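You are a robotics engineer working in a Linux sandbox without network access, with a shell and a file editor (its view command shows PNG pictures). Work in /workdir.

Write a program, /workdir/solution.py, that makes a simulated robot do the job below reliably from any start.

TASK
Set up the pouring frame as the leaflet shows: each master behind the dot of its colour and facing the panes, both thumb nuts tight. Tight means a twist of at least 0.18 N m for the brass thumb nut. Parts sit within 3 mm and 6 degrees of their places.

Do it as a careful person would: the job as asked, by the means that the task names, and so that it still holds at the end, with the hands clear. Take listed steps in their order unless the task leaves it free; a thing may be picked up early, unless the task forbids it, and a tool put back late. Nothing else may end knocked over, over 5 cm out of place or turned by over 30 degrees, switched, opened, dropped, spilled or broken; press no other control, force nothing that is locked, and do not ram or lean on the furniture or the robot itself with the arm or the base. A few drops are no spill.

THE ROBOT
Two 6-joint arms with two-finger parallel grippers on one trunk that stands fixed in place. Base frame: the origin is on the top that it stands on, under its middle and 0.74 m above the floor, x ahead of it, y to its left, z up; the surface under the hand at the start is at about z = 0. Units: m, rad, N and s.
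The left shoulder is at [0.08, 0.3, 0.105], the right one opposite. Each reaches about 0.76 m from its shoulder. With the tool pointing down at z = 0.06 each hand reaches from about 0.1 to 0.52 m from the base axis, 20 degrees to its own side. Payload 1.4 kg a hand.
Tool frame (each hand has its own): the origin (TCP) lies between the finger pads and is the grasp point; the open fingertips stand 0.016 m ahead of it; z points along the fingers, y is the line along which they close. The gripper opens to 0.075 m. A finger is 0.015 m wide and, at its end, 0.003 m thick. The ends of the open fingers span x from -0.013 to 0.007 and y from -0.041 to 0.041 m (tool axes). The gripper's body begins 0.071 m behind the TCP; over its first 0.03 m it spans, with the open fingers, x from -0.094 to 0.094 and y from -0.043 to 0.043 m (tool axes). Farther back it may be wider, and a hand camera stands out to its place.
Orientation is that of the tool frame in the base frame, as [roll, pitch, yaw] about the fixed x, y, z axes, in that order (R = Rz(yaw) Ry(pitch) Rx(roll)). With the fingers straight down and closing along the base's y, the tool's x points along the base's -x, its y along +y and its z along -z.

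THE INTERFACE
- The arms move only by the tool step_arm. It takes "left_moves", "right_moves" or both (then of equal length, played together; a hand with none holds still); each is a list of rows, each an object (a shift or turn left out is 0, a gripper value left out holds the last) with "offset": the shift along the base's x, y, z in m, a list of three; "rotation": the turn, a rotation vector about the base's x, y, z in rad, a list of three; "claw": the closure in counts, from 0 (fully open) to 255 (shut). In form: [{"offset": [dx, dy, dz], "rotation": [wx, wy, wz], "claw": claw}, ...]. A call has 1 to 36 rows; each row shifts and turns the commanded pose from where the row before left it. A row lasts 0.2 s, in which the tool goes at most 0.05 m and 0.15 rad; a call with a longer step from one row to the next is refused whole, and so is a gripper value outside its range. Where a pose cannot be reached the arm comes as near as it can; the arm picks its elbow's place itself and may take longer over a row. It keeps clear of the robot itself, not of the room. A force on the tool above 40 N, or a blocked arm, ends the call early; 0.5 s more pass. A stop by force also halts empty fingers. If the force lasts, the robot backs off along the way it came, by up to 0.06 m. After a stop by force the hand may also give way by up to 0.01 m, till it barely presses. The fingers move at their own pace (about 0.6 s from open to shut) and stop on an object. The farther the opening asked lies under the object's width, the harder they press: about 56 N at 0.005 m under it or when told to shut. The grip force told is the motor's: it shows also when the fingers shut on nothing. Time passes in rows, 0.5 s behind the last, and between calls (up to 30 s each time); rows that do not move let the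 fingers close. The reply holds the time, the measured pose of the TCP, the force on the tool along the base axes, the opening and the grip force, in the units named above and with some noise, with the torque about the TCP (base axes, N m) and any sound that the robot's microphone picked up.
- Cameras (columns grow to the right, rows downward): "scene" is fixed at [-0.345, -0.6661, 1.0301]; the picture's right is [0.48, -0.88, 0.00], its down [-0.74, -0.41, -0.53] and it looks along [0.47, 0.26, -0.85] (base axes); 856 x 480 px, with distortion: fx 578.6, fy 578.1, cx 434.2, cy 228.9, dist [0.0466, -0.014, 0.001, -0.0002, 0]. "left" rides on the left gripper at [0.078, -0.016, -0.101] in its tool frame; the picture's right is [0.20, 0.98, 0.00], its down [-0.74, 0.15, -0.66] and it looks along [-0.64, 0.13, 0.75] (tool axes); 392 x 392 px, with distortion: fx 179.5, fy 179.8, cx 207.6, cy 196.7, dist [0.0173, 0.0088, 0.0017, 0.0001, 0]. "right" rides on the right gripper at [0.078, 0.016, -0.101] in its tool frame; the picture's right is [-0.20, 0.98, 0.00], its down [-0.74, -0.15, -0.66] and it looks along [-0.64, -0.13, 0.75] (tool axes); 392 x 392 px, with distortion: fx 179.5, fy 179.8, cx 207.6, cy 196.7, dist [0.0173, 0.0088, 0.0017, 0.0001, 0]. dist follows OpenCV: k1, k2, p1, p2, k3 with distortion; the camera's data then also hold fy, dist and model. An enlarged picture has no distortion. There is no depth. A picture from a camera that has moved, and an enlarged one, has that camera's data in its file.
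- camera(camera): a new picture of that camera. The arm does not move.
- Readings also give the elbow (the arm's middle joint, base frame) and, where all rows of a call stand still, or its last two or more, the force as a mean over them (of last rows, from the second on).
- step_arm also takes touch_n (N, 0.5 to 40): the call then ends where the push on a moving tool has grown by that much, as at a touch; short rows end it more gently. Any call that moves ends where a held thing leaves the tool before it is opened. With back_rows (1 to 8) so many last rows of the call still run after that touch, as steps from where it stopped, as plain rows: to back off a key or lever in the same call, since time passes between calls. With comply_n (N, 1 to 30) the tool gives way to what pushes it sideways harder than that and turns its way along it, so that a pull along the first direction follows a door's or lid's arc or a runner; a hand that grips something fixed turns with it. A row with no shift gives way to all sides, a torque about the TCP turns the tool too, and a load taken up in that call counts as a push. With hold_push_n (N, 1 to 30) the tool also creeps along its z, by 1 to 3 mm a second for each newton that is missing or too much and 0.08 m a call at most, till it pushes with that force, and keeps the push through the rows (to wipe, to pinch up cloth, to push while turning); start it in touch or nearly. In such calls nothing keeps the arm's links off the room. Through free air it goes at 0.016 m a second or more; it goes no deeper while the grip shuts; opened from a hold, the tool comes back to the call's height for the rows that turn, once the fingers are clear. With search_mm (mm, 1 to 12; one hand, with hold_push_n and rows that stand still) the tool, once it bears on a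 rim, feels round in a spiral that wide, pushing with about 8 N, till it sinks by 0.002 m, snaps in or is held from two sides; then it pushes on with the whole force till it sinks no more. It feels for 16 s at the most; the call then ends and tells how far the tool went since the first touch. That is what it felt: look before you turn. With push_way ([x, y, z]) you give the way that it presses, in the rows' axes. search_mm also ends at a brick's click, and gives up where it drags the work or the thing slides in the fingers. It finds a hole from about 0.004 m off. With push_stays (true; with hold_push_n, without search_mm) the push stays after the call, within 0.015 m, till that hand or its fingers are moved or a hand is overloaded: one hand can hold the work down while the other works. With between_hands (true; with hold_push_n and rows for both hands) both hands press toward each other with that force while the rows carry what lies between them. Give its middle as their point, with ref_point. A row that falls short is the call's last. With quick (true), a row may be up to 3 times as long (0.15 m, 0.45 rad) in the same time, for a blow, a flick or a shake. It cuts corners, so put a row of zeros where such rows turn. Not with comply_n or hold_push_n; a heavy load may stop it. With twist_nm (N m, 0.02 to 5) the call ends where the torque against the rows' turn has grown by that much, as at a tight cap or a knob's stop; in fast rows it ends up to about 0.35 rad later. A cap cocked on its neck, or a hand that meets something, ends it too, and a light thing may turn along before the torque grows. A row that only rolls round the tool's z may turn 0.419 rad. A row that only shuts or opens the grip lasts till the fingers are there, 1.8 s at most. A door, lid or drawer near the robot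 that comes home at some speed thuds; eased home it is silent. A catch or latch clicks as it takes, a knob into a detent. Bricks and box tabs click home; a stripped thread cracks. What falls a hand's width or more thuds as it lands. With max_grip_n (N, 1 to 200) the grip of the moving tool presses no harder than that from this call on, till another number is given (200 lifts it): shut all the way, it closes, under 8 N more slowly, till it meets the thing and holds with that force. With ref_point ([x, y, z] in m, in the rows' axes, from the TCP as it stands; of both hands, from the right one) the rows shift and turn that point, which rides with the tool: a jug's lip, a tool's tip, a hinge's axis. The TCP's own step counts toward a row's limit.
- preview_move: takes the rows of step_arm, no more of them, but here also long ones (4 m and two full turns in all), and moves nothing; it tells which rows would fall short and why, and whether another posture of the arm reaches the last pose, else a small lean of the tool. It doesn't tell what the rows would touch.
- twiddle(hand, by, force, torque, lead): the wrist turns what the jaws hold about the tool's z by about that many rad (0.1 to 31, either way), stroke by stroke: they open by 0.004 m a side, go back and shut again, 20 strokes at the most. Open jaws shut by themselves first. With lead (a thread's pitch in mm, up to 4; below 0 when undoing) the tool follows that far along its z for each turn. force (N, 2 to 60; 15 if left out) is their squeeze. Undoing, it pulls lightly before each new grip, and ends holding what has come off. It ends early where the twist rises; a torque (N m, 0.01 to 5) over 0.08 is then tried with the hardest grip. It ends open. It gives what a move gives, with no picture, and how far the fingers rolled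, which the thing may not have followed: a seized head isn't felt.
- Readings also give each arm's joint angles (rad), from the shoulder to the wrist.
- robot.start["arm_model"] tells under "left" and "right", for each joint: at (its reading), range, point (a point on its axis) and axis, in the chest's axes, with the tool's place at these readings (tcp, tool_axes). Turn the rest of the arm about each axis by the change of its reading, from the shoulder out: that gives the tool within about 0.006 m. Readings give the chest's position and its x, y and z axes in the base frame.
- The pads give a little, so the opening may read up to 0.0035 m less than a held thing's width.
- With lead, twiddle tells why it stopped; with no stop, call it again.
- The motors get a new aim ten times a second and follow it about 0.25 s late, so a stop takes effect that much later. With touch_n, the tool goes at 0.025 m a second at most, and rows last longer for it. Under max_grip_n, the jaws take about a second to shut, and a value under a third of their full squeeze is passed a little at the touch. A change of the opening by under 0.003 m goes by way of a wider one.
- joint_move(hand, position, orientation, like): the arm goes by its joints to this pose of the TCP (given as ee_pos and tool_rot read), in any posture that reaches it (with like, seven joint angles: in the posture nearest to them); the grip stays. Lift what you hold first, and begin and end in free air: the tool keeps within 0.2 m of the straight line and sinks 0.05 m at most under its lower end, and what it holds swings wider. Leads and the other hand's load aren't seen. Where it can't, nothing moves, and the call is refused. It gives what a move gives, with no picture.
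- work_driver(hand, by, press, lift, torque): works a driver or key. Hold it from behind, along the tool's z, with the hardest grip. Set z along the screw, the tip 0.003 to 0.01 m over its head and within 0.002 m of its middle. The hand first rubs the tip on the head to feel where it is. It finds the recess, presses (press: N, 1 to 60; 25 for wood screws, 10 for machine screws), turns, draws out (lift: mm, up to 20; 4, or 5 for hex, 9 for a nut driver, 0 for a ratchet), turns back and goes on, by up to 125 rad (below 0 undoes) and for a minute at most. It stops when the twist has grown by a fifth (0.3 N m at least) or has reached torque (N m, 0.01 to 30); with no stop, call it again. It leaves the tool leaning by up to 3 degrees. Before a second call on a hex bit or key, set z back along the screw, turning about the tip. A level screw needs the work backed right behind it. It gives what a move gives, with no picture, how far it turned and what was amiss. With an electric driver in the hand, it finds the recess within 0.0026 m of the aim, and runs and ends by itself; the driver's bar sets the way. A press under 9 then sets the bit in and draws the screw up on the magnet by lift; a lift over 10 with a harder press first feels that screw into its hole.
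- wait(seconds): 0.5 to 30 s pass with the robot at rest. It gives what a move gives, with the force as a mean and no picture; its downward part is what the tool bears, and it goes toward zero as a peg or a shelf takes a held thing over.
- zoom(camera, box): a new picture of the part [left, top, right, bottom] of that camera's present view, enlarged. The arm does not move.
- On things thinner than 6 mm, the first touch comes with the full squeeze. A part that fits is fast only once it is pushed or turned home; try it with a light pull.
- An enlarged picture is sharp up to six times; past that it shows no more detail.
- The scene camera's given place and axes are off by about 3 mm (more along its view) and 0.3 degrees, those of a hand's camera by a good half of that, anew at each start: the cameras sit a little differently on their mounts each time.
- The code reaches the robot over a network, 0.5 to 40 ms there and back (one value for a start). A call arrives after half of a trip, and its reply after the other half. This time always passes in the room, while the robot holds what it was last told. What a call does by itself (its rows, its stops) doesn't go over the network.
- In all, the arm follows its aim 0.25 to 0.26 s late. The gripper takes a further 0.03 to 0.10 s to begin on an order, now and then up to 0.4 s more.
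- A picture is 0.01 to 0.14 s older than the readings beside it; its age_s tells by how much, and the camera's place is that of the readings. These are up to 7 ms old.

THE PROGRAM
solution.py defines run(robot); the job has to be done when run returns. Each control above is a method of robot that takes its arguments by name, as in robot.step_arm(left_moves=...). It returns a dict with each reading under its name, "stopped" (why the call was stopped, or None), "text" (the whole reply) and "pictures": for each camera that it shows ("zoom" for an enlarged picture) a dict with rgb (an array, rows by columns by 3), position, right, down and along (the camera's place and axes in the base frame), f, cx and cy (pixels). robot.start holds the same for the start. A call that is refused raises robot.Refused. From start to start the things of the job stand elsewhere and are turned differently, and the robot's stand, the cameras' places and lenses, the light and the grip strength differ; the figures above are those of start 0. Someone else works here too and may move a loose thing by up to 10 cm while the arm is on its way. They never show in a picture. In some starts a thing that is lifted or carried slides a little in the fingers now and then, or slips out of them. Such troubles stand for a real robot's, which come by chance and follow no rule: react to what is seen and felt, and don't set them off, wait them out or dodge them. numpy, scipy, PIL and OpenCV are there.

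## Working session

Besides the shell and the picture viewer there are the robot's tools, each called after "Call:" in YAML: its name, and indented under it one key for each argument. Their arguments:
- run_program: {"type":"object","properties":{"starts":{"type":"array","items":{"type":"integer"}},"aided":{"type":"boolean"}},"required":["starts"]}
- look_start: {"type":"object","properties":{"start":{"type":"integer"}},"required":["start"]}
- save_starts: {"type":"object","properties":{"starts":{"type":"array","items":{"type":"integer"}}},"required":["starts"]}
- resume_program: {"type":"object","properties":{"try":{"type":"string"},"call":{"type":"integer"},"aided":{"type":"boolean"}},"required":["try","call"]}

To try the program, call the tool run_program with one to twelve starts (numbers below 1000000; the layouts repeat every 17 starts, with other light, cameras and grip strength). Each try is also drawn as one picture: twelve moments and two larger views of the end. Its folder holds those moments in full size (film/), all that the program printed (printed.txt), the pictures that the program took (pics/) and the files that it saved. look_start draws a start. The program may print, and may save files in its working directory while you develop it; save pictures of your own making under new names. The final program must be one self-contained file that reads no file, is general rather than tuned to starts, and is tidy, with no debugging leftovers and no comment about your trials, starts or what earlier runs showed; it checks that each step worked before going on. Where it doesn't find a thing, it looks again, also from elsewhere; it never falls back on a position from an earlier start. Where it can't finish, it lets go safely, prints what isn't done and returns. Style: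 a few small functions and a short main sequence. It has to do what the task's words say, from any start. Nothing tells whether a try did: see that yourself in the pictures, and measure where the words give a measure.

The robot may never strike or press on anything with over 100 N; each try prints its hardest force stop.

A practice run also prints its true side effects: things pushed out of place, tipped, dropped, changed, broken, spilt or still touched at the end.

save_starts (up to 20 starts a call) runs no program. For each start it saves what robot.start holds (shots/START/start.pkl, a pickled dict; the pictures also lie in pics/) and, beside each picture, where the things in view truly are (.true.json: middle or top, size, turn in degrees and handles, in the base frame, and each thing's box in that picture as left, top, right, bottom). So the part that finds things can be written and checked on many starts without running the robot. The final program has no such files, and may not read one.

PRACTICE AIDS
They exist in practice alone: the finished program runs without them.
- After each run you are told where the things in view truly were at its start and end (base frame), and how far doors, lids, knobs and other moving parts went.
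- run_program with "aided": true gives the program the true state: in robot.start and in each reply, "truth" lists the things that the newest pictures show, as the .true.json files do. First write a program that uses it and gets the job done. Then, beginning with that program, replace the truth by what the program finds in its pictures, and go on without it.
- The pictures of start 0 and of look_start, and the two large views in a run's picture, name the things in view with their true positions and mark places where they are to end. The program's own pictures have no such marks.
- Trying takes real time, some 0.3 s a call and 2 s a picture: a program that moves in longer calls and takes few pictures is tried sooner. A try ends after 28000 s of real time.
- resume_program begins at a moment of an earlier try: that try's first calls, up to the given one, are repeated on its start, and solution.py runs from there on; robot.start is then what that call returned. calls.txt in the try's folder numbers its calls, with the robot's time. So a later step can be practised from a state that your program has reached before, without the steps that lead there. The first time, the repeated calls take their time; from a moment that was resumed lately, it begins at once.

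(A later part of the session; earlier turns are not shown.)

```bash
cd /workdir; cat dev/f_sight.py dev/g_plan.py
```

```text
# ---------------------------------------------------------------- looking

SURE, LIKELY, SEEN = 0.8, 0.68, 0.55


class Thing:
    """Its seat is its last measured pose on its holder (a thing, an arm, or None for the table), its anchor the
    seat that it should have, met how well it matched when it was found, and near where it was lost from view."""

    def __init__(self, name, shape):
        self.name, self.shape, self.met = name, shape, 0.0
        self.holder = self.seat = self.anchor = self.near = None

    @property
    def known(self):
        return self.seat is not None and (self.holder is None or self.holder.known)

    @property
    def sure(self):
        return self.holder.sure if self.holder else self.met >= SURE

    @property
    def ground(self):
        return np.eye(4) if self.holder is None else self.holder.pose

    @property
    def pose(self):
        return self.ground @ self.seat

    def put(self, seat, holder=None):
        self.holder, self.seat, self.anchor = holder, seat, seat

    def seen_at(self, T):
        self.seat = inv(self.ground) @ T

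    def mistrust(self):
        self.near, self.met = act(self.pose, self.shape.middle) * (1, 1, 0), 0.0

    def lose(self):
        self.mistrust()
        self.put(None)


class Part(Thing):
    """home: its place on a board, if it has one; haunts: the places into which it may have slid when it is lost."""

    def __init__(self, name):
        super().__init__(name, KINDS[name].shape)
        self.kind, self.home, self.haunts, self.slack, self.tight = KINDS[name], None, [], None, False

    @property
    def fallen(self):
        return self.holder is None and tilt_of(self.seat) > 20 * DEG

    @property
    def approaches(self):
        return np.eye(4)[None] if self.fallen else self.kind.approaches

    def lodge(self, seat, board):
        self.home = Place(board, seat, 11 * MM)
        self.put(seat, board)


class Place(Thing):
    """A seat for a part; sink is how far the part goes in there."""

    def __init__(self, holder, seat, sink):
        super().__init__("place", None)
        self.put(seat, holder)
        self.sink = sink


def seen_from(A, B, doubt):
    """A covariance of the pose A as one of the pose B, where both are one body."""
    J = adjoint(inv(B) @ A)
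    return J @ doubt @ J.T


def lying_doubt(shape, T, degrees, millimetres):
    """Covariance of a pose on the table, from the doubts in roll, tilt and heading and in the place of its middle."""
    degrees = (0.7, 0.7, degrees) if tilt_of(T) < 20 * DEG else (1, 1.5 * degrees, 2 * degrees)
    return seen_from(pose(turn(UP * yaw_of(T)), act(T, shape.middle)), T, spread(degrees, (millimetres, millimetres, 1.2)))


def match(camera, shape, guesses, doubt, reach=0.0, screens=(), views=None):
    """Fits a shape near the best of the guessed poses in a new picture: (pose, information, share of its edges met)."""
    eye = camera.eye
    views = [v for v in views or [camera.view(act(guesses[0], shape.points), reach + 4 * MM)] if v]
    if not views:
        return guesses[0], np.zeros((6, 6)), 0.0
    for view in views:
        view.screens = [(s, inv(eye) @ T, 1 * MM) for s, T in camera.screens() + list(screens)]
    starts = [inv(eye) @ guess for guess in guesses]
    expected, C = slide_into_place(views[0], shape, starts, reach, doubt) if reach else starts[:1] * 2
    fits = [fit_edges(views, shape, C, expected, doubt)]
    if reach and 0.4 < fits[0][2] < 0.9:
        C = slide_into_place(views[0], shape, [fits[0][0]], 0.7 * reach, doubt)[1]
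        fits.append(fit_edges(views, shape, C, expected, doubt))
    C, info, met = max(fits, key=lambda fit: fit[2])
    return eye @ C, info, met


def find_mount(arm, views):
    """Finds how the camera sits on the hand from the outline of the open fingers."""
    C, doubt = inv(MOUNTS[arm.name]), seen_from(MOUNTS[arm.name], np.eye(4), spread(0.15, 1.7))
    slid = slide_into_place(views[0], OPEN_FINGERS, [C], 5 * MM, doubt)[1]
    C, _, met = fit_edges(views, OPEN_FINGERS, slid, C, doubt)
    if met > 0.5:
        arm.mount = inv(C)


def is_sighted(room, arm, thing):
    """Measures the frame or a board from this hand. As they lie flat and stay put, that also teaches the arm its errors."""
    astray = spread((0, 0, 0.15), (1, 1, 0)) if thing is room.frame else spread((0, 0, 1.5), (7, 7, 0))
    doubt = seen_from(arm.pose, thing.anchor, arm.doubt) + astray
    sizes = np.sqrt(np.diag(doubt))
    swings = np.array((0,) if sizes[2] < DEG else (0, -0.75, 0.75, -1.5, 1.5)) * sizes[2] / DEG
    T, info, met = match(arm, thing.shape.joined(room.riders(thing)), swung(thing.anchor, thing.anchor[:3, 3], UP, swings),
                         doubt, 2.5 * sizes[3:].max(), room.screens(thing))
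    if met > SEEN:
        C = inv(arm.eye) @ T
        tool = thing.anchor @ inv(C) @ inv(arm.mount)
        arm.truth.learn(arm.q, tool, seen_from(thing.anchor, tool, inv(info + inv(spread(20, 100))) + astray))
        thing.seen_at(arm.eye @ C)
    if met > SURE and thing is not room.frame:
        thing.anchor, thing.met = level(thing.pose), met
    return met > SEEN


def sight(room, arm, thing):
    if not is_sighted(room, arm, thing):
        thing.mistrust()
        raise Trouble("the %s is not where it was seen" % thing.name)


def is_seen(room, arm, part, reach):
    """Measures a part where it should be; False where it is not seen there."""
    if part.holder and not is_sighted(room, arm, part.holder):
        return False
    guess, doubt = part.ground @ part.anchor, part.kind.play
    if part.holder:
        reach = 4 * MM * (part.name in MASTERS)
    else:
        doubt = lying_doubt(part.shape, guess, 3, reach / MM)
    T, _, met = match(arm, part.shape, [guess], doubt, reach, room.screens(part))
    if met > SEEN:
        part.seen_at(T)
        if part.holder is None:
            part.anchor = T if part.fallen else level(T, guess[2, 3])
    return met > SEEN


def locate(room, arm, part, reach):
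    """Measures a part that is to be picked. On a board, the board tells its place and the grip tells if it is there."""
    if part.holder:
        sight(room, arm, part.holder)
        part.seat = part.anchor
    elif not is_seen(room, arm, part, reach):
        part.lose()
        raise Trouble("the %s is not where it was seen" % part.name)


def locate_load(room, arm):
    """Measures how the part sits between the fingers; where it fits poorly, searches for how it has slid."""
    part = arm.load
    guess, pinch, screens = arm.pose @ part.anchor, arm.pose @ PINCH, room.screens(part)
    views = [arm.view(act(guess, part.shape.points), 8 * MM)]
    T, _, met = match(arm, part.shape, [guess], seen_from(pinch, guess, part.slack), 0, screens, views)
    if met < 0.75:
        doubt = seen_from(pinch, guess, spread((0.7, 6, 0.5), (5, 0.4, 5)) + part.slack)
        swings = swung(guess, pinch[:3, 3], pinch[:3, 1], (0, -4, 4, -8, 8, -13, 13))
        slid, _, better = match(arm, part.shape, swings, doubt, 10 * MM, screens, views)
        if better > max(met + 0.12, 0.6):
            T, met, part.anchor = slid, better, inv(arm.pose) @ slid
    if met > 0.45:
        part.seen_at(T)


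def height_error(room, arm, part):
    """How far a part on the frame is seen above where it should be."""
    guess = part.ground @ part.anchor
    T, _, met = match(arm, part.shape, [guess], spread(1, (0.5, 0.5, 3)), 6 * MM, room.screens(part))
    return (T - guess)[2, 3] if met > 0.5 else np.inf


# ---------------------------------------------------------------- keeping clear, choosing grips and routes

def padded(points, pad):
    return np.c_[points, np.broadcast_to(pad, len(points))]


def hand_points():
    """Points on one finger and on the rest of the hand, each with the room it needs."""
    finger = np.vstack([FINGER.blocks[0].skin(4 * MM), FINGER.blocks[1].skin(11 * MM)])
    body = [box((-94, 6), (-43, 43), (-62, -90)), np.r_[box([6], (-25, 25), (-78, -90)), box([94], (-28, 28), (-94, -120))]]
    return (padded(finger, np.clip(-0.06 * finger[:, 2], 0, None)),
            np.vstack([padded(Block(b).skin(16 * MM), 7 * MM) for b in body]
                      + [padded(box([-44], [0], (-110, -140)), 42 * MM)]))


FINGER_POINTS, BODY_POINTS = hand_points()
TABLE = box((-900, 900), (-1500, 1500), (-900, 0))
POLE = [box((-200, 65), (-75, 75), (0, 80)), box((-200, 30), (-110, 110), (80, 200)),
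        box((-300, -20), (-200, 200), (200, 600))]
ARM_BASE, PARKED_ARM = box((-55, 55), (-55, 55), (0, 140)), box((-65, 250), (-65, 65), (0, 340))
PARKED = {"left": np.array([1.9, -0.3, 1.8, 1.2, 0, 0]), "right": np.array([-1.9, -0.3, 1.8, 1.2, 0, 0])}
CARRYING = np.array([(-0.1, 1.45, 1.2), (-0.4, 1.6, 1.3), (0.0, 1.2, 1.2), (-0.6, 1.6, 1.35)])


def box_gaps(points, pads, boxes):
    """For sets of points (N, P, 3): the least distance from each set to each box (pose, corners), up to 4 cm."""
    gaps = np.full((len(points), len(boxes)), 0.04)
    low, high = (points - pads[:, None]).min(1), (points + pads[:, None]).max(1)
    points = np.moveaxis(points, 2, 0).astype(np.float32)
    for k, (T, corners) in enumerate(boxes):
        extent = act(T, corners)
        near = ((low < extent.max(0) + 0.04) & (high > extent.min(0) - 0.04)).all(1)
        if near.any():
            B = inv(T @ shift(*(corners.min(0) + corners.max(0)) / 2)).astype(np.float32)
            out = np.abs(np.tensordot(B[:3, :3], points[:, near], 1) + B[:3, 3, None, None])
            out -= np.ptp(corners, axis=0)[:, None, None] / 2
            gaps[near, k] = np.minimum((out.max(0) - pads).min(1), 0.04)
    return gaps


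class Room:
    """The things found so far, and what else the arms must keep clear of."""

    def __init__(self, robot):
        self.scene, self.arms = Camera(robot, "scene"), [Arm(robot, name) for name in BASES]
        self.frame = Thing("frame", FRAME)
        self.things = [self.frame] + [Thing(name, shape) for name, shape in BOARDS.items()]
        self.things += [Part(name) for name in KINDS for _ in range(COUNTS.get(name, 1))]
        for name, slots, z in (("divider", DIVIDER_SLOTS, 4), ("pane", PANE_SLOTS, 5)):
            for part, x in zip(self.named(name), slots):
                part.lodge(shift(x * MM, 0, z * MM), self.named(name + " board")[0])
        for name, y in zip(MASTERS, MASTER_HOLES):
            self.named(name)[0].lodge(shift(24.2 * MM, y * MM, 5 * MM), self.named("master board")[0])
        self.back, self.dots, self.green = 0.44, [], 0.0

    def named(self, name):
        return [t for t in self.things if t.name == name]

    def others(self, *left_out):
        return [t for t in self.things if t.known and t not in left_out]

    def is_free(self, place):
        return not any(t.holder is place.holder and norm((t.anchor - place.seat)[:3, 3]) < 3 * MM for t in self.others())

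    def slabs_under(self, point, margin):
        """Those of the frame, the boards and the loose plate that lie at that place."""
        return [t for t in self.others() if t.name in SLAB_TINTS and t.holder is None
                and (np.abs(act(inv(t.pose), point))[:2] < t.shape.points.max(0)[:2] + margin).all()]

    def floors(self, point):
        """The heights on which something may lie at that place."""
        return [0.0] + [t.shape.solids[0].points[:, 2].max() for t in self.slabs_under(point, 8 * MM)]

    def riders(self, thing):
        """The dividers or panes that stand in a board; they count to its outline."""
        return [t for t in self.things if t.holder is thing and thing.name == t.name + " board"]

    def screens(self, thing, T=None):
        """The shapes and poses of the known things that may hide this one, were it at T."""
        return [(t.shape, T @ t.seat if t.holder is thing and T is not None else t.pose)
                for t in self.others(thing, *self.riders(thing)) if t.sure or t.holder is thing]

    def nearest_arm(self, point):
        return min(self.arms, key=lambda arm: norm(point - BASES[arm.name]))

    def gaps(self, arm, q, width, load=None, left_out=None):
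        """For joint angles (N, 6): the arm's distances to all things, and how far it reaches behind the work."""
        jaws = [(FINGER_POINTS + (0, width / 2, 0, 0)) * (1, s, 1, 1) for s in (1, -1)]
        cloud = np.vstack(jaws + [BODY_POINTS] + ([] if load is None else [padded(act(load.seat, load.shape.skin), 0)]))
        joints = act(arm.truth.stand, forward(q)[1])
        points = np.concatenate([act(arm.truth.tool(q), cloud[:, :3]), np.swapaxes(joints[1:], 0, 1)], 1)
        pads = np.r_[cloud[:, 3], 0.055, 0.05, 0.045]
        boxes = [(np.eye(4), corners) for corners in [TABLE] + POLE]
        for other in self.arms:
            yaw, lift = PARKED[other.name][:2]
            shoulder = flat(0, 0, yaw) @ pose(turn([0, lift, 0]), (SHOULDER_OUT, 0, SHOULDER_UP))
            boxes += [(other.truth.stand, ARM_BASE)] + [(other.truth.stand @ shoulder, PARKED_ARM)] * (other is not arm)
        boxes += [(t.pose, corners) for t in self.others(arm.load, left_out) for corners in t.shape.boxes]
        upper, hand = (joints[1] - joints[0])[:, None], points[:, :-3:7] - joints[0][:, None]
        along = np.clip((hand * upper).sum(2, keepdims=True) / UPPER_ARM ** 2, 0, 1)
        own = (norm(hand - along * upper, axis=2) - pads[:-3:7]).min(1) - 0.045
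        behind = (points[..., 0] + pads - 0.25 * points[..., 2]).max(1) - self.back
        return np.c_[box_gaps(points, pads, boxes), own], behind

    def costs(self, arm, poses, rise, width, part, margin=2 * MM):
        """How awkward it is to stand at each tool pose and to rise from there; infinite where the margin is lacking."""
        q = arm.truth.joints(poses.reshape(-1, 4, 4))
        spare = np.minimum(leeway(q), leeway(arm.truth.joints(shift(z=rise) @ poses.reshape(-1, 4, 4)))) - 0.05
        cost, ok = np.full(len(q), np.inf), spare > 20 * margin - 0.04
        if ok.any():
            gaps, behind = self.gaps(arm, q[ok], width, left_out=part)
            low = act(arm.truth.tool(q[ok]), BODY_POINTS[:, :3])[..., 2].min(1)
            cost[ok] = (np.where(gaps > margin - 1.7 * MM, 8 * np.exp(-gaps / (2.5 * MM)), np.inf).sum(1)
                        + 3 * np.exp(-spare[ok] / 0.07) + np.logaddexp(0, behind / (8 * MM))
                        + np.logaddexp(0, (0.05 - low) / (10 * MM)))
        return cost.reshape(poses.shape[:-2])

    def clear_above(self, arm, T, least, width):
        """Joint angles straight above T, at least that high, where the hand and its load are well clear."""
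        heights = least + np.arange(12) * 0.01
        q = arm.truth.joints(shift(z=heights) @ T)
        gaps = self.gaps(arm, q, width, arm.load)[0].min(1)
        merit = np.minimum(gaps, 0.025) - 0.05 * heights
        return q[np.where(np.minimum.accumulate(leeway(q)) > 0.05, merit, -1 - heights).argmax()]

    def way(self, arm, corners):
        """A way through these joint angles: (its cost, its corners, its points, their distances to all things)."""
        path = np.vstack([np.linspace(a, b, int(norm((b - a) * (2, 2, 2, 1, 1, 1)) / 0.07) + 2)[1:]
                          for a, b in zip(corners, corners[1:])])
        gaps, behind = self.gaps(arm, path, arm.width, arm.load)
        risk = 10 * np.exp(-gaps.min(1) / (5 * MM)) + 0.3 * np.logaddexp(0, behind / (8 * MM))
        return risk.sum() + 0.02 * len(path), corners, path, gaps.min(1)

    def route(self, arm, goal):
        """A clear way to the goal, lifted towards a carrying posture as needed, and the pace for each of its points."""
        ends, rng = np.array([arm.q, goal]), np.random.default_rng(0)
        best = self.way(arm, ends[[0, 0, 1, 1]])
        for share, posture in itertools.product((0.3, 0.6, 1), CARRYING) if best[3].min() < 0.03 else ():
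            lifted = ends + share * (np.c_[ends[:, 0], [posture] * 2, (0, 0), ends[:, 5]] - ends)
            best = min(best, self.way(arm, [arm.q, *lifted, goal]), key=lambda way: way[0])
        for _ in range(60):
            if best[3].min() > min(0.02, best[3][0] - 2 * MM, best[3][-1] - 2 * MM):
                break
            varied = np.clip(best[1][1:3] + rng.normal(0, 0.2, (2, 6)) * (rng.random((2, 6)) < 0.4), LOWEST + 0.1, HIGHEST - 0.1)
            best = min(best, self.way(arm, [arm.q, *varied, goal]), key=lambda way: way[0])
        if best[3].min() < min(0, best[3][0] - 1 * MM, best[3][-1] - 1 * MM):
            raise Trouble("no clear way for the %s arm" % arm.name)
        return best[2], np.clip(best[3], 0.008, 0.04)
```

```bash
cd /workdir; cat dev/h_hands.py dev/k_main.py
```

```text
# ---------------------------------------------------------------- picking and placing

RAISED = np.array([0, -0.1, 1.45, 1.2, 0, 0])
JAW_ROOM, LET_GO = 14 * MM, 8 * MM
HOPS = [(0, 0), (0, 0), (0, 2), (0, -2), (1.3, 0), (-1.3, 0), (0, 4), (0, -4)]


def wake(arm):
    """Lifts the hand away from the table and parks it; on the way, measures how its camera sits."""
    arm.glide(shift(z=0.03) @ arm.pose)
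    views = []
    for goal in (RAISED, PARKED[arm.name]):
        arm.follow(np.linspace(arm.q, goal, 30)[1:])
        views.append(arm.view(act(arm.pose, OPEN_FINGERS.points), 8 * MM))
    find_mount(arm, views)


def move(room, arm, goal):
    """Goes through free air to the joint angles."""
    for _ in range(3):
        if arm.follow(*room.route(arm, goal)):
            return
        if arm.reply["stopped"] and not arm.fell_short:
            break
        if norm(offset(arm.read, forward(goal)[0])[3:]) < 0.02:
            return
    raise Trouble("the %s arm was stopped on its way" % arm.name)


def park(room, arms):
    for arm in arms:
        if np.abs(arm.q - PARKED[arm.name]).max() > 0.15:
            move(room, arm, PARKED[arm.name])


def travel(room, arm, goal):
    park(room, [other for other in room.arms if other is not arm])
    move(room, arm, goal)


def turn_costs(room, arm, part, T, turns, tools, rise, width, margin):
    """What each turn of each tool pose on a part at T costs; one that is askew costs more."""
    return room.costs(arm, T @ turns[:, None] @ tools, rise, width, part, margin) + 100 * (1 - turns[:, 2, 2:3])


def grip_costs(room, part, T, turns, ways, rise, spare):
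    """For each arm and each grip of a part at T, what its best turn costs."""
    tools, widths, own = (np.array(column) for column in zip(*ways))
    costs = np.zeros((len(room.arms), len(tools)))
    for (k, arm), width in itertools.product(enumerate(room.arms), set(widths)):
        alike = widths == width
        costs[k, alike] = turn_costs(room, arm, part, T, turns, tools[alike], rise, width + spare, 2 * MM).min(0)
    return costs + own / 2


def take_costs(room, part, T, turns, ways):
    return grip_costs(room, part, T, turns, ways, 0.025, JAW_ROOM)


def give_costs(room, part, place, ways):
    return grip_costs(room, part, place.pose, part.kind.turns, ways, place.sink + 0.008, LET_GO)


def best_turn(room, arm, part, T, turns, tool, rise, width):
    costs = turn_costs(room, arm, part, T, turns, tool, rise, width, 0.0)
    if np.isinf(costs.min()):
        raise Trouble("there is no room for the hand at the %s" % part.name)
    return turns[costs.argmin()]


def pick(room, arm, part, grip):
    held, width, _ = grip
    opening = width + JAW_ROOM
    tool = best_turn(room, arm, part, part.pose, part.approaches, held, 0.025, opening) @ held
    over = act(part.pose, part.shape.points)[:, 2].max() - act(part.pose @ tool, (0, 0, 16 * MM))[2] + 8 * MM
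    arm.set_jaws(opening)
    travel(room, arm, room.clear_above(arm, part.pose @ tool, over + 0.025, opening))
    for reach in (20 * MM, 5 * MM):
        locate(room, arm, part, reach)
        arm.settle(shift(z=over) @ part.pose @ tool)
    part.haunts = [Place(part.holder, part.anchor, 11 * MM if part.holder else 0.0)]
    arrived = arm.settle(shift(z=-1 * MM * part.fallen) @ part.pose @ tool)
    slide = offset(arm.pose @ PINCH, part.pose @ tool @ PINCH) * (0, 1, 0, 1, 0, 1)
    if not (arrived and arm.shut_on(width)):
        let_go(arm, opening)
        part.lose()
        raise Trouble("the fingers missed the %s" % part.name)
    arm.load, part.slack = part, part.kind.slack + spread(2, 0.5) * part.fallen
    part.put(nudge(PINCH, slide) @ inv(held @ PINCH), arm)
    arm.glide(shift(z=16 * MM) @ arm.pose, pace=0.006)
    arm.follow(room.clear_above(arm, arm.pose, 0.01, arm.width), pace=0.02)
    locate_load(room, arm)


def lower(arm, goal, enough):
    """Pushes the load gently down to its goal, wriggling and rocking where it catches; False if it stays too high."""
    held = inv(arm.load.seat)
    wriggle, left = 0, (arm.pose - goal @ held)[2, 3]
    while wriggle < 4:
        before, lead = left, shift(z=max(left - (9 + wriggle) * MM, -4 * MM)) @ goal
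        circle = [nudge(lead, wriggle * np.array([np.cos(a) * DEG * 0.8, 0, 0, np.cos(a) * 1.5 * MM, np.sin(a) * 1.5 * MM, 0]))
                  for a in np.arange(9 if wriggle else 0) * np.pi / 4]
        arm.follow(arm.truth.joints(np.array(circle + [lead]) @ held), pace=0.003, trust=0.0)
        left = (arm.pose - goal @ held)[2, 3]
        wriggle = 0 if before - left > 2 * MM else wriggle + 1
        if wriggle and left < enough:
            return True
    return False


def put_in(room, arm, place):
    """Takes the load to the place and seats it; where it catches on the rim, tries a little to the side."""
    part = arm.load
    turned = best_turn(room, arm, part, place.pose, part.kind.turns, inv(part.seat), place.sink + 0.008, arm.width + LET_GO)
    travel(room, arm, room.clear_above(arm, place.pose @ turned @ inv(part.seat), place.sink + 0.02, arm.width))
    part.haunts = [part.haunts[0], place]
    for x, y in HOPS:
        aim = turned @ shift(x * MM, y * MM)
        for height in (9 * MM, 3 * MM + 0.03 * place.sink):
            if place.holder:
                sight(room, arm, place.holder)
            locate_load(room, arm)
            arm.settle(shift(z=place.sink + height) @ place.pose @ aim @ inv(part.seat), 0.7 * MM)
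        if lower(arm, place.pose @ aim, min(0.5 * place.sink, 6 * MM) if place.holder else 5 * MM):
            part.put(place.seat @ turned, place.holder)
            part.haunts, part.met = [], SURE
            return let_go(arm, arm.width + 2 * MM + LET_GO)
        arm.glide(shift(z=place.sink + 10 * MM) @ place.pose @ aim @ inv(part.seat), pace=0.006, trust=0.0)
    raise Trouble("the %s does not go in" % part.name)


def let_go(arm, opening):
    arm.load = None
    arm.set_jaws(opening)
    arm.glide(shift(z=30 * MM) @ arm.pose, pace=0.008, trust=0.0)


# ---------------------------------------------------------------- turning the nuts

TWIST, PROOF_TWIST = 0.22, 0.28


def widest_stroke(room, nut):
    """The arm and the tool poses on the nut that make the best clockwise stroke."""
    strokes, turns = [], nut.kind.turns[::-1]
    for arm, (tool, width, cost) in itertools.product(room.arms, nut.kind.grips):
        costs = room.costs(arm, nut.pose @ turns @ tool, 0.02, width + JAW_ROOM, nut)
        for first, count in itertools.product(range(len(turns)), range(4, 14)):
            steps = np.arange(first, first + count) % len(turns)
            strokes.append((count / (1 + 0.3 * costs[steps].max() + 3 * cost), arm, turns[steps] @ tool))
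    merit, arm, tools = max(strokes, key=lambda stroke: stroke[0])
    if merit == 0:
        raise Trouble("there is no room to turn the nut")
    return arm, tools


def stroke(arm, nut, tools, pace, twist):
    """Grips, turns under a light push, opens and swings back; gives how far it turned if the twist ended it, else None."""
    arm.settle(nut.pose @ tools[0], 1.5 * MM)
    if not arm.shut_on(nut.kind.grips[0][1]):
        let_go(arm, nut.kind.grips[0][1] + JAW_ROOM)
        raise Trouble("the fingers missed the nut")
    arm.follow(arm.truth.joints(shift(z=-4 * MM) @ nut.pose @ tools[1:]), pace, trust=0.0, twist_nm=twist)
    resisted = "torque" in (arm.reply["stopped"] or "")
    angles = norm(offset(nut.pose @ tools, arm.pose)[:, :3], axis=1)
    arm.set_jaws(nut.kind.grips[0][1] + JAW_ROOM)
    arm.follow(arm.truth.joints(nut.pose @ tools[angles.argmin()::-1]), trust=0.0)
    return angles[0] if resisted else None


def tighten(room, nut):
    """Turns the nut down till a slow stroke meets the proof twist almost at once, and the nut is seen on the plate."""
    nut.put(shift(0, nut.anchor[1, 3], (PLATE_TOP + 1.5) * MM), room.frame)
    arm, tools = widest_stroke(room, nut)
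    arm.set_jaws(nut.kind.grips[0][1] + JAW_ROOM)
    travel(room, arm, room.clear_above(arm, nut.pose @ tools[0], 0.035, arm.width))
    sight(room, arm, room.frame)
    arm.settle(shift(z=20 * MM) @ nut.pose @ tools[0])
    ended = None
    for _ in range(400 // len(tools)):
        proving = ended is not None
        sight(room, arm, room.frame)
        ended = stroke(arm, nut, tools, *((0.012, PROOF_TWIST) if proving else (0.04, TWIST)))
        if proving and ended is not None and ended < 30 * DEG:
            nut.tight = height_error(room, arm, nut) < 1 * MM
            break
    let_go(arm, arm.width)
    if not nut.tight:
        raise Trouble("the nut does not come tight on the plate")


# ---------------------------------------------------------------- the job

ATTEMPTS = 6


def stop_overs(room, part):
    """Places to set a part down between two grips: empty places on its board, or else bare spots of the table."""
    if part.home:
        homes = [t.home for t in room.things if isinstance(t, Part) and t.home and t.home.holder is part.home.holder]
        return [home for home in homes if room.is_free(home)]
    arm = room.nearest_arm(part.pose[:3, 3])
    travel(room, arm, lookouts(room, arm, MIDDLE)[0])
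    view, reach = arm.view(), int((part.shape.points.max() + 0.02) / CELL)
    table = from_above(view, arm.eye, table_tints(view, arm.eye), [TABLE_TINT], 0)
    bare = cv2.erode(cv2.medianBlur(table.astype(np.float32), 3), np.ones((2 * reach + 1,) * 2)) > 0.4
    spots = sorted(GROUND[::8, ::8][bare[::8, ::8]], key=lambda spot: norm(spot - MIDDLE))
    return [Place(None, flat(*spot[:2], 0 if part.kind.round else yaw_of(room.frame.pose)), 0.0) for spot in spots[:120]]


def detours(room, part, ways, takes, places):
    """The stop-overs from which the part can go on to one of the places, each with the costs of the grips to it."""
    kind = part.kind
    onward = np.min([give_costs(room, part, place, kind.grips) for place in places], 0)
    for stop in stop_overs(room, part):
        costs = takes + give_costs(room, part, stop, ways)
        if np.isfinite(costs.min()):
            costs += (take_costs(room, part, stop.pose, kind.turns, kind.grips) + onward).min()
        if np.isfinite(costs.min()):
            yield costs, stop


def next_move(room, parts, places):
    """Matches parts to places, a fallen part first, and gives the best move: (part, place, arm, grip)."""
    parts = [part for part in parts if part.fallen][:1] or parts
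    first = parts[0]
    ways = list(fallen_grips(first.kind, first.pose, room.floors(first.pose[:3, 3]))) if first.fallen else first.kind.grips
    takes = np.array([take_costs(room, part, part.pose, part.approaches, ways) for part in parts])
    gives = np.array([give_costs(room, first, place, ways) for place in places])
    least = np.minimum((takes[:, None] + gives[None]).min((2, 3)), 99)
    i, j = min(zip(*linear_sum_assignment(least)), key=lambda pair: least[pair])
    costs, place = takes[i] + gives[j], places[j]
    if np.isinf(costs.min()):
        i = takes.min((1, 2)).argmin()
        options = list(itertools.islice(detours(room, parts[i], ways, takes[i], places), 20))
        if not options:
            raise Trouble("no hand can bring the %s to its place" % first.name)
        costs, place = min(options, key=lambda option: option[0].min())
    a, g = np.unravel_index(costs.argmin(), costs.shape)
    return parts[i], place, room.arms[a], ways[g]


def confirm(room, arm, part):
    """Checks that a part stands where it was put."""
    if not (is_seen(room, arm, part, 5 * MM) or is_seen_from_above(room, arm, part)):
        part.lose()
        raise Trouble("the %s is not where it was put" % part.name)


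def fit_one(room, name, places):
    """Moves one part to a free place, or to a stop-over; a master that then leans is set anew."""
    places = [place for place in places if room.is_free(place)]
    parts = [part for part in room.named(name) if part.known and part.holder is not room.frame]
    if not places:
        return
    if not parts:
        raise Trouble("a %s is not found" % name)
    part, place, arm, grip = next_move(room, parts, places)
    for _ in range(3):
        pick(room, arm, part, grip)
        put_in(room, arm, place)
        confirm(room, arm, part)
        if name not in MASTERS or tilt_of(part.seat) < 4.5 * DEG:
            break
        part.anchor = part.seat


def empty_hands(room):
    """Lifts the hands clear, and takes what they still hold back to where it came from."""
    for arm in room.arms:
        arm.follow(room.clear_above(arm, arm.pose, 0.0, arm.width), pace=0.008, trust=0.0)
        if arm.load:
            put_in(room, arm, arm.load.haunts[0])


def persist(room, step, *args):
    """Does a step; after a trouble, empties the hands, looks again for what is in doubt, and tries anew."""
    for attempt in range(ATTEMPTS):
        try:
            if attempt:
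                empty_hands(room)
                look_again(room)
            return step(room, *args)
        except Trouble as trouble:
            if attempt == ATTEMPTS - 1:
                raise
            print("Trying again, as %s." % trouble)


def fit(room, name, seats):
    places = [Place(room.frame, seat, KINDS[name].sink) for seat in seats]
    for _ in range(4 * len(places)):
        persist(room, fit_one, name, places)
        if not any(room.is_free(place) for place in places):
            return
    raise Trouble("a %s is not in its place" % name)


def leaflet(room):
    """The steps of the job, in their order."""
    yield "the four formers", fit, "former", [shift(0, y * MM, 9 * MM) for y in CELLS]
    for colour, y in zip(room.dots, CELLS):
        yield "the %s master" % colour, fit, colour, [shift(0, y * MM, 22 * MM)]
    yield "the three dividers", fit, "divider", [flat(0, y * MM, np.pi / 2, 6 * MM) for y in WALLS]
    yield "the two panes", fit, "pane", [shift(x * MM, 0, DECK * MM) for x in GROOVES]
    yield "the top plate", fit, "plate", [shift(z=PILLAR_TOP * MM)]
    yield "the two nuts", fit, "nut", [shift(0, y * MM, THREAD_TOP * MM) for y in STUDS]
    for nut in room.named("nut"):
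        yield "tightening a nut", persist, tighten, nut


def stand_clear(room):
    try:
        empty_hands(room)
        park(room, room.arms)
    except Trouble as trouble:
        print("The hands are not clear, as %s." % trouble)


def run(robot):
    room, task = Room(robot), "finding the parts"
    try:
        for arm in room.arms:
            wake(arm)
        get_bearings(room)
        persist(room, survey)
        for task, step, *args in leaflet(room):
            step(room, *args)
        print("The pouring frame is set up.")
    except Trouble as trouble:
        print("Not done: %s and the steps after it, as %s." % (task, trouble))
    stand_clear(room)
```

```bash
cd /workdir; cat dev/i_find.py; cat dev/z_util.py dev/lg.py
```

```text
# ---------------------------------------------------------------- finding things

CELL = 3 * MM
GROUND = np.mgrid[-0.03:0.64:CELL, -0.88:0.58:CELL, 0:1].transpose(1, 2, 3, 0)[:, :, 0]
MIDDLE = np.array([0.24, 0.0, 0.0])
SURVEY = [np.array([x, y, 0]) for y in (-0.02, -0.3, -0.58, 0.24, 0.48) for x in (0.42, 0.17)]
TABLE_TINT, WOOD, BLUE, GREY = (0, 0, -0.2), (0.32, -0.16, 0.15), (-0.46, 0.62, -0.7), (0.14, 0.15, -0.25)
SLAB_TINTS = {"frame": GREY, "plate": BLUE, "master board": WOOD, "divider board": WOOD, "pane board": WOOD}
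DOT_TINTS = {"silver": (0.16, 0.11, 0.5), "gold": (0.33, -0.6, 0.15), "copper": (0.63, -0.32, 0), "teal": (-0.65, 0.07, 0)}
MASTER_TINTS = {"silver": (0.17, 0.03, 0), "gold": (0.36, -0.93, 0), "copper": (0.74, -0.57, 0), "teal": (-0.6, 0.03, 0)}


def tints(rgb):
    """Red and blue against green, and lightness, as logarithms."""
    red, green, blue = np.moveaxis(np.log(rgb.astype(np.float32) + 8), -1, 0)
    return np.stack([red - green, blue - green, (red + green + blue) / 3], -1)


def table_tints(view, eye):
    """The picture's tints, with the green table's as zero."""
    tint = tints(view.rgb)
    uv = view.pixels(act(inv(eye), GROUND))
    seen = view.read(tint, uv)[view.inside(uv)]
    green = seen[(seen[:, 0] < -0.03) & (seen[:, 0] + seen[:, 1] < -0.17) & (seen[:, 2] > 4.2)]
    return tint - (np.median(green, 0) if len(green) > 500 else np.float32([-0.13, -0.13, 5]))


def from_above(view, eye, tint, colours, z):
    """A map of where the colours show at that height."""
    uv = view.pixels(act(inv(eye), GROUND + UP * z))
    alike = np.max([np.exp(-0.5 * (((tint - colour) / (0.12, 0.12, 0.6)) ** 2).sum(-1)) for colour in colours], 0)
    return view.read(np.minimum(2 * alike, 1).astype(np.float32), uv) * view.inside(uv)


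def slab_guesses(view, eye, tint, thing):
    """Places where a rectangle of the thing's size and colour shows; for the frame, with its row of dots."""
    half = thing.shape.solids[0].points.max(0)
    slab = from_above(view, eye, tint, [SLAB_TINTS[thing.name]], half[2])
    dots = from_above(view, eye, tint, [DOT_TINTS[name] for name in ("gold", "copper", "teal")], half[2])
    table = from_above(view, eye, tint, [TABLE_TINT], 0)
    patch, yaws, scores = np.mgrid[-48:49, -48:49].transpose(1, 2, 0) * CELL, np.arange(-90, 90, 4) * DEG, []
    for yaw in yaws:
        local = np.abs(patch @ turn(UP * yaw)[:2, :2])
        beyond = (local - half[:2]).max(-1)
        inner, rim = beyond < 0, (beyond > 3 * MM) & (beyond < 15 * MM)
        scores.append(cv2.filter2D(slab, -1, inner / inner.sum() - rim / rim.sum(), borderType=cv2.BORDER_CONSTANT))
        scores[-1] *= cv2.filter2D(table, -1, rim / rim.sum()) > 0.55
        if thing.name == "frame":
            spots = np.hypot(local[..., 0] + DOTS * MM, np.abs(local[..., 1] - 50 * MM) - 25 * MM) < 5 * MM
            scores[-1] *= np.minimum(cv2.filter2D(dots, -1, 8 * spots / spots.sum()), 1.5)
    best = np.max(scores, 0)
    peaks = np.argwhere((best == cv2.dilate(best, np.ones((21, 21)))) & (best > 0.25))
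    return [flat(*GROUND[i, j, :2], yaws[np.argmax([s[i, j] for s in scores])])
            for i, j in sorted(peaks, key=lambda ij: -best[tuple(ij)])[:3]]


def shows_colour_of(name, tint):
    """Which pixels have about the colour of that part."""
    red, blue, light = np.moveaxis(tint, -1, 0)
    if name in ("silver", "divider"):
        return (red > 0.07) & (blue > -0.05) & (blue < 0.35) & (light > -0.8)
    if name == "teal":
        return (red < -0.3) & (blue < 0.3)
    if name == "copper":
        return (red > 0.5) & (blue < -0.3)
    return (blue < -0.4) & (red > 0.05) & (red < -0.9 * blue)


def part_guesses(room, view, eye, tint, part):
    """Places where a small patch of the part's colour shows on the table or the plate; for a lost part, on any slab."""
    patches = cv2.dilate(shows_colour_of(part.name, tint).astype(np.uint8), np.ones((3, 3)))
    _, _, stats, centres = cv2.connectedComponentsWithStats(patches)
    green, guesses = from_above(view, eye, tint, [TABLE_TINT], 0) > 0.9, []
    taken = [act(t.pose, t.shape.middle) - eye[:3, 3] for t in room.others() if t.sure and t.name not in (*SLAB_TINTS, "pane")]
    for ray, area in zip(view.rays(centres[1:]) @ eye[:3, :3].T, stats[1:, 4]):
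        depth = (8 * MM - eye[2, 3]) / min(ray[2], -0.01)
        spot = eye[:3, 3] + ray * depth
        if not 8 * MM < np.sqrt(area) * depth / view.f < 55 * MM or any(norm(np.cross(t, unit(ray))) < 12 * MM for t in taken):
            continue
        if part.near is None and any(t.name != "plate" for t in room.slabs_under(spot, 5 * MM)):
            continue
        if room.slabs_under(spot, 30 * MM) or green[norm(GROUND - spot, axis=2) < 40 * MM].sum() * CELL ** 2 > 0.0029:
            guesses += [flat(*(spot + ray * floor / ray[2])[:2], 0, floor) for floor in room.floors(spot)]
    return guesses if part.near is None else sorted(guesses, key=lambda guess: norm(guess[:3, 3] - part.near))[:12]


def is_on_table(room, T):
    """Whether that place lies within the outline of the large green patches seen so far."""
    green = cv2.morphologyEx((room.green > 0).astype(np.uint8), cv2.MORPH_OPEN, np.ones((7, 7)))
    patches = cv2.findContours(green, cv2.RETR_EXTERNAL, cv2.CHAIN_APPROX_SIMPLE)[0]
    large = [patch for patch in patches if cv2.contourArea(patch) * CELL ** 2 > 0.025]
    i, j = (T[:2, 3] - GROUND[0, 0, :2]) / CELL
    return bool(large) and cv2.pointPolygonTest(cv2.convexHull(np.vstack(large)), (j, i), False) > 0


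def credit(view, eye, thing, T):
    """How far to believe a match: less where much of the thing is out of sight, or where a part lacks its colour."""
    C, bare = inv(eye) @ T, copy.copy(view)
    uv, bare.screens = view.pixels(act(C, thing.shape.skin)), []
    seen = view.inside(uv).mean() * len(view.samples(thing.shape, C)[0]) / (len(bare.samples(thing.shape, C)[0]) + 1)
    coloured = shows_colour_of(thing.name, view.read(table_tints(view, eye), uv[None])).mean()
    return min(1, 1.5 * seen, 1 if thing.name in SLAB_TINTS else 2.5 * coloured)


def stances(thing, guess):
    """The ways in which a thing may lie at a guessed place, each as a list of poses turned about the vertical."""
    spot = guess[:3, 3]
    if thing.name in SLAB_TINTS:
        return [swung(guess, spot, UP, half + np.array([0, -2.5, 2.5, -5, 5])) for half in (0, 180)]
    return [swung(thing.shape.resting(*spot, tilt), spot, UP, range(0, 360, 12) if tilt else [0]) for tilt in thing.kind.rests]


def recognise(room, camera, guess, things):
    """Enlarges a guessed place, tries each thing there, upright first, and takes note of the best match."""
    ways = sorted([(thing, starts) for thing in things for starts in stances(thing, guess)], key=lambda way: len(way[1]))
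    view, tries = camera.view(np.vstack([act(T, thing.shape.points) for thing, starts in ways for T in starts]), 15 * MM), []
    for thing, starts in ways if view else ():
        upright = tilt_of(starts[0]) < 20 * DEG
        if upright or max((met for met, _, _ in tries), default=0) < SURE:
            doubt = lying_doubt(thing.shape, starts[0], 4, 8) + seen_from(camera.pose, starts[0], camera.doubt) / 2
            shape, screens = thing.shape.joined(room.riders(thing)), room.screens(thing, starts[0])
            T, _, met = match(camera, shape, starts, doubt, np.clip(shape.length / 3, 9 * MM, 15 * MM), screens, [view])
            tries.append((met * credit(view, camera.eye, thing, T), thing.name, level(T, guess[2, 3]) if upright else T))
    if tries:
        take_note(room, *max(tries, key=lambda attempt: attempt[0]))


def take_note(room, met, name, T):
    """Keeps a match where it betters what is known; two boards can't be in one place."""
    rivals = [t for t in room.named(name) if t.holder is None]
    close = [t for t in room.others() if norm((t.pose - T)[:2, 3]) < (55 if name in BOARDS else 15) * MM]
    thing = min([t for t in rivals if t in close] or rivals, key=lambda t: t.met)
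    clashes = [t for t in close if t is not thing and t.holder is None and (t.name in BOARDS) == (name in BOARDS) and t.name != "plate"]
    if met > max(thing.met, LIKELY, *(t.met for t in clashes)):
        for other in clashes:
            other.lose()
        thing.put(T)
        thing.met = met


def scan(room, camera, wanted):
    """Searches one wide picture for the wanted things that are not yet sure."""
    view, eye = camera.view(), camera.eye
    tint = table_tints(view, eye)
    room.green += (from_above(view, eye, tint, [TABLE_TINT], 0) > 0.9) - from_above(view, eye, tint, [WOOD], 0).round()
    for thing in [t for t in wanted if t.name in SLAB_TINTS and not t.sure]:
        for guess in slab_guesses(view, eye, tint, thing):
            taken = any(t.met > 0.9 and t.name != "plate" for t in room.slabs_under(guess[:3, 3], 5 * MM))
            if not taken and (thing is room.frame or is_on_table(room, guess)):
                recognise(room, camera, guess, [thing])
    parts = list({t.name: t for t in wanted if t.name not in SLAB_TINTS and not t.sure}.values())
    for guess in part_guesses(room, view, eye, tint, parts[0]) if parts else ():
        if not all(t.sure for t in wanted) and is_on_table(room, guess):
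            recognise(room, camera, guess, parts)


def lookouts(room, arm, point):
    """Joint angles, well clear of everything, at which the hand camera looks down on the point; the best first."""
    bearing = np.arctan2(*(point - BASES[arm.name])[1::-1])
    q = np.random.default_rng(0).uniform([bearing - 1, -0.9, 1, 0.6, -0.9, -1.8], [bearing + 1, 0.8, 2.2, 1.35, 0.9, 1.8], (8000, 6))
    T = arm.truth.tool(q)
    eye = T @ arm.mount
    seen, ray = act(inv(eye), point[None])[:, 0], point - eye[:, :3, 3]
    far = norm(ray, axis=1)
    cost = 4 * (1 - seen @ unit((0, -0.3, 1)) / far) + 3 * (1 + ray[:, 2] / far) + 20 * (far - 0.36) ** 2
    order = [k for k in cost.argsort() if T[k, 2, 3] > 0.17 and leeway(q[k]) > 0.15][:200]
    gaps, behind = room.gaps(arm, q[order], FULLY_OPEN)
    return q[order][(gaps.min(1) > 0.03) & (behind < -0.02)]


def find(room, wanted):
    """Looks for things from one place after another, first near where they were lost, till all are sure."""
    near = wanted[0].near
    spots = SURVEY if near is None else sorted(SURVEY + [near], key=lambda spot: norm(spot - near))
    for rank, spot in itertools.product((0, 25), spots):
        if all(t.met >= (LIKELY if rank else SURE) for t in wanted):
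            break
        arm = room.nearest_arm(spot)
        for q in lookouts(room, arm, spot)[rank:rank + 1]:
            travel(room, arm, q)
            scan(room, arm, wanted)
        if rank:
            scan(room, room.scene, wanted)


def is_seen_from_above(room, arm, part):
    """Looks from up to three sides whether a part is where it should be."""
    for q in lookouts(room, arm, part.pose[:3, 3])[:60:20]:
        travel(room, arm, q)
        if is_seen(room, arm, part, 5 * MM):
            return True
    return False


def is_in_a_haunt(room, part):
    """Looks whether a lost part has stayed in, or slid into, a place on its board or on the frame."""
    while part.haunts:
        place = part.haunts.pop()
        if place.holder:
            part.put(place.seat, place.holder)
            if is_seen_from_above(room, room.nearest_arm(part.pose[:3, 3]), part):
                return True
            part.put(None)
    return False


def look_again(room):
    """Finds anew the frame and the boards that are in doubt, and the parts that are lost."""
    for thing in room.things:
        if thing.holder is None and thing.met < LIKELY:
            if not isinstance(thing, Part) or not is_in_a_haunt(room, thing) and thing.kind.rests:
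                find(room, [thing])


def calibrate(room, arm):
    """Sights the frame in several postures, as unlike as can be."""
    frame, taken = room.frame, [lookouts(room, arm, room.frame.anchor[:3, 3])[0]]
    while len(arm.truth.sightings) < 6 and len(taken) < 12:
        travel(room, arm, taken[-1])
        if not arm.truth.sightings:
            anchor, frame.met = frame.anchor, 0.0
            scan(room, arm, [frame])
            if frame.met:
                arm.truth.learn(arm.q, anchor @ inv(frame.pose) @ arm.pose, spread(4, 25))
            frame.put(anchor)
        is_sighted(room, arm, frame)
        choices = lookouts(room, arm, frame.anchor[:3, 3])[:80]
        taken.append(choices[norm((choices[:, None] - taken) * (2, 2, 2, 2, 1.5, 0.7), axis=2).min(1).argmax()])
    frame.met = 1.0


def recentre(room):
    """Corrects the frame's place so that, measured from it, the arms stand where they are known to."""
    left, right = (arm.truth.stand[:3, 3] for arm in room.arms)
    change = shift(BASES["left"][0]) @ inv(flat(*(left + right)[:2] / 2, np.arctan2(*(left - right)[:2] * (-1, 1))))
    room.frame.put(change @ room.frame.anchor)
    for arm in room.arms:
        arm.truth.sightings = [(q, change @ T, weight) for q, T, weight in arm.truth.sightings]
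        arm.truth.refit()


def colours_on(room, thing, patches, colours):
    """Which of the four colours each of four patches on the thing has; turns the thing about where only that fits."""
    arm = room.nearest_arm(thing.pose[:3, 3])
    for q in lookouts(room, arm, thing.pose[:3, 3])[:60:10]:
        travel(room, arm, q)
        view = is_sighted(room, arm, thing) and arm.view(act(thing.pose, thing.shape.points), 30 * MM)
        for half in (np.eye(4), flat(0, 0, np.pi)) if view else ():
            uv = view.pixels(act(inv(arm.eye) @ thing.pose @ half, patches))
            seen = np.median(view.read(table_tints(view, arm.eye), uv), 1)
            unlike = norm((seen[:, None] - list(colours.values())) * (1, 0.6, 0.1), axis=2)
            order = linear_sum_assignment(unlike)[1]
            if unlike[range(4), order].max() < 0.3:
                thing.put(thing.anchor @ half)
                return [list(colours)[k] for k in order]
    thing.mistrust()
    raise Trouble("the colours on the %s are not clear" % thing.name)


def get_bearings(room):
    """Finds the frame, and measures the arms and the fixed camera against it."""
    scan(room, room.scene, [room.frame])
    find(room, [room.frame])
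    if not room.frame.known:
        raise Trouble("the frame is not found")
    for arm in room.arms[::-1]:
        calibrate(room, arm)
    recentre(room)
    T, _, met = match(room.scene, FRAME, [room.frame.anchor], spread((0.3, 0.3, 1), (10, 10, 0.5)), 25 * MM)
    if met > LIKELY:
        room.scene.wide.T = room.frame.anchor @ inv(level(T)) @ room.scene.pose


def survey(room):
    """Finds the other things, and the colours of the frame's dots and of the masters."""
    find(room, [t for t in room.things if t.holder is None])
    for board in BOARDS:
        if not room.named(board)[0].known:
            raise Trouble("the %s is not found" % board)
    room.back = max(act(t.pose, t.shape.points)[:, 0].max() for t in room.others() if t.name in SLAB_TINTS) + 0.02
    room.dots = colours_on(room, room.frame, np.array([ring(3, DECK, DOTS, y) for y in CELLS]), DOT_TINTS)
    board, seats = room.named("master board")[0], [room.named(name)[0].seat for name in MASTERS]
    hoops = np.array([act(seat, slab(disc(10.4, 28.7), 0.7)) for seat in seats])
    for name, seat in zip(colours_on(room, board, hoops, MASTER_TINTS), seats):
        room.named(name)[0].lodge(seat, board)


import pickle, time, os
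np.set_printoptions(precision=2, suppress=True, linewidth=200)
LOG = open('log.txt', 'w')
def log(*a): print(*a, file=LOG, flush=True)
def dm(x): return np.r_[x[:3] / DEG, x[3:] / MM]
def overlay(view, shape, C, scale=1):
    im = cv2.resize(np.ascontiguousarray(view.rgb[:, :, ::-1]), None, fx=scale, fy=scale, interpolation=cv2.INTER_CUBIC)
    p, uv, n = view.samples(shape, C)
    if len(p):
        a, s = view.nearest_edges(uv, n, 3)
        for u, ok in zip(uv, (abs(a) < 1.2) & (s > 0.0075)):
            cv2.circle(im, tuple(((u + .5) * scale * 4 - 2).round().astype(int)), 3, (0, 255, 0) if ok else (0, 0, 255), -1, cv2.LINE_AA, 2)
    return im
def truth_pose(t, turn_=90):
    return flat(t['centre'][0], t['centre'][1], np.radians(t['yaw'] + turn_), t['foot_top_z'][0])
def jpath(a, b):
    return np.linspace(a, b, int(np.abs(a - b).max() / 0.05) + 2)[1:]
import sys,re
run,pat,before,after=sys.argv[1],sys.argv[2],int(sys.argv[3]),int(sys.argv[4]); nth=int(sys.argv[5]) if len(sys.argv)>5 else 0
L=[re.sub(r'\[ ','[',re.sub(r'\s+',' ',l)).replace(' ]',']').strip() for l in open(f'/workdir/runs/{run}/log.txt') if 'set_jaws' not in l or 'f=0' not in l]
L=[re.sub(r' dz .*','',l) if 'settle True' in l else l for l in L]
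k=[i for i,l in enumerate(L) if re.search(pat,l)][nth]
print('\n'.join(l[:150] for l in L[max(0,k-before):k+after+1]))
```

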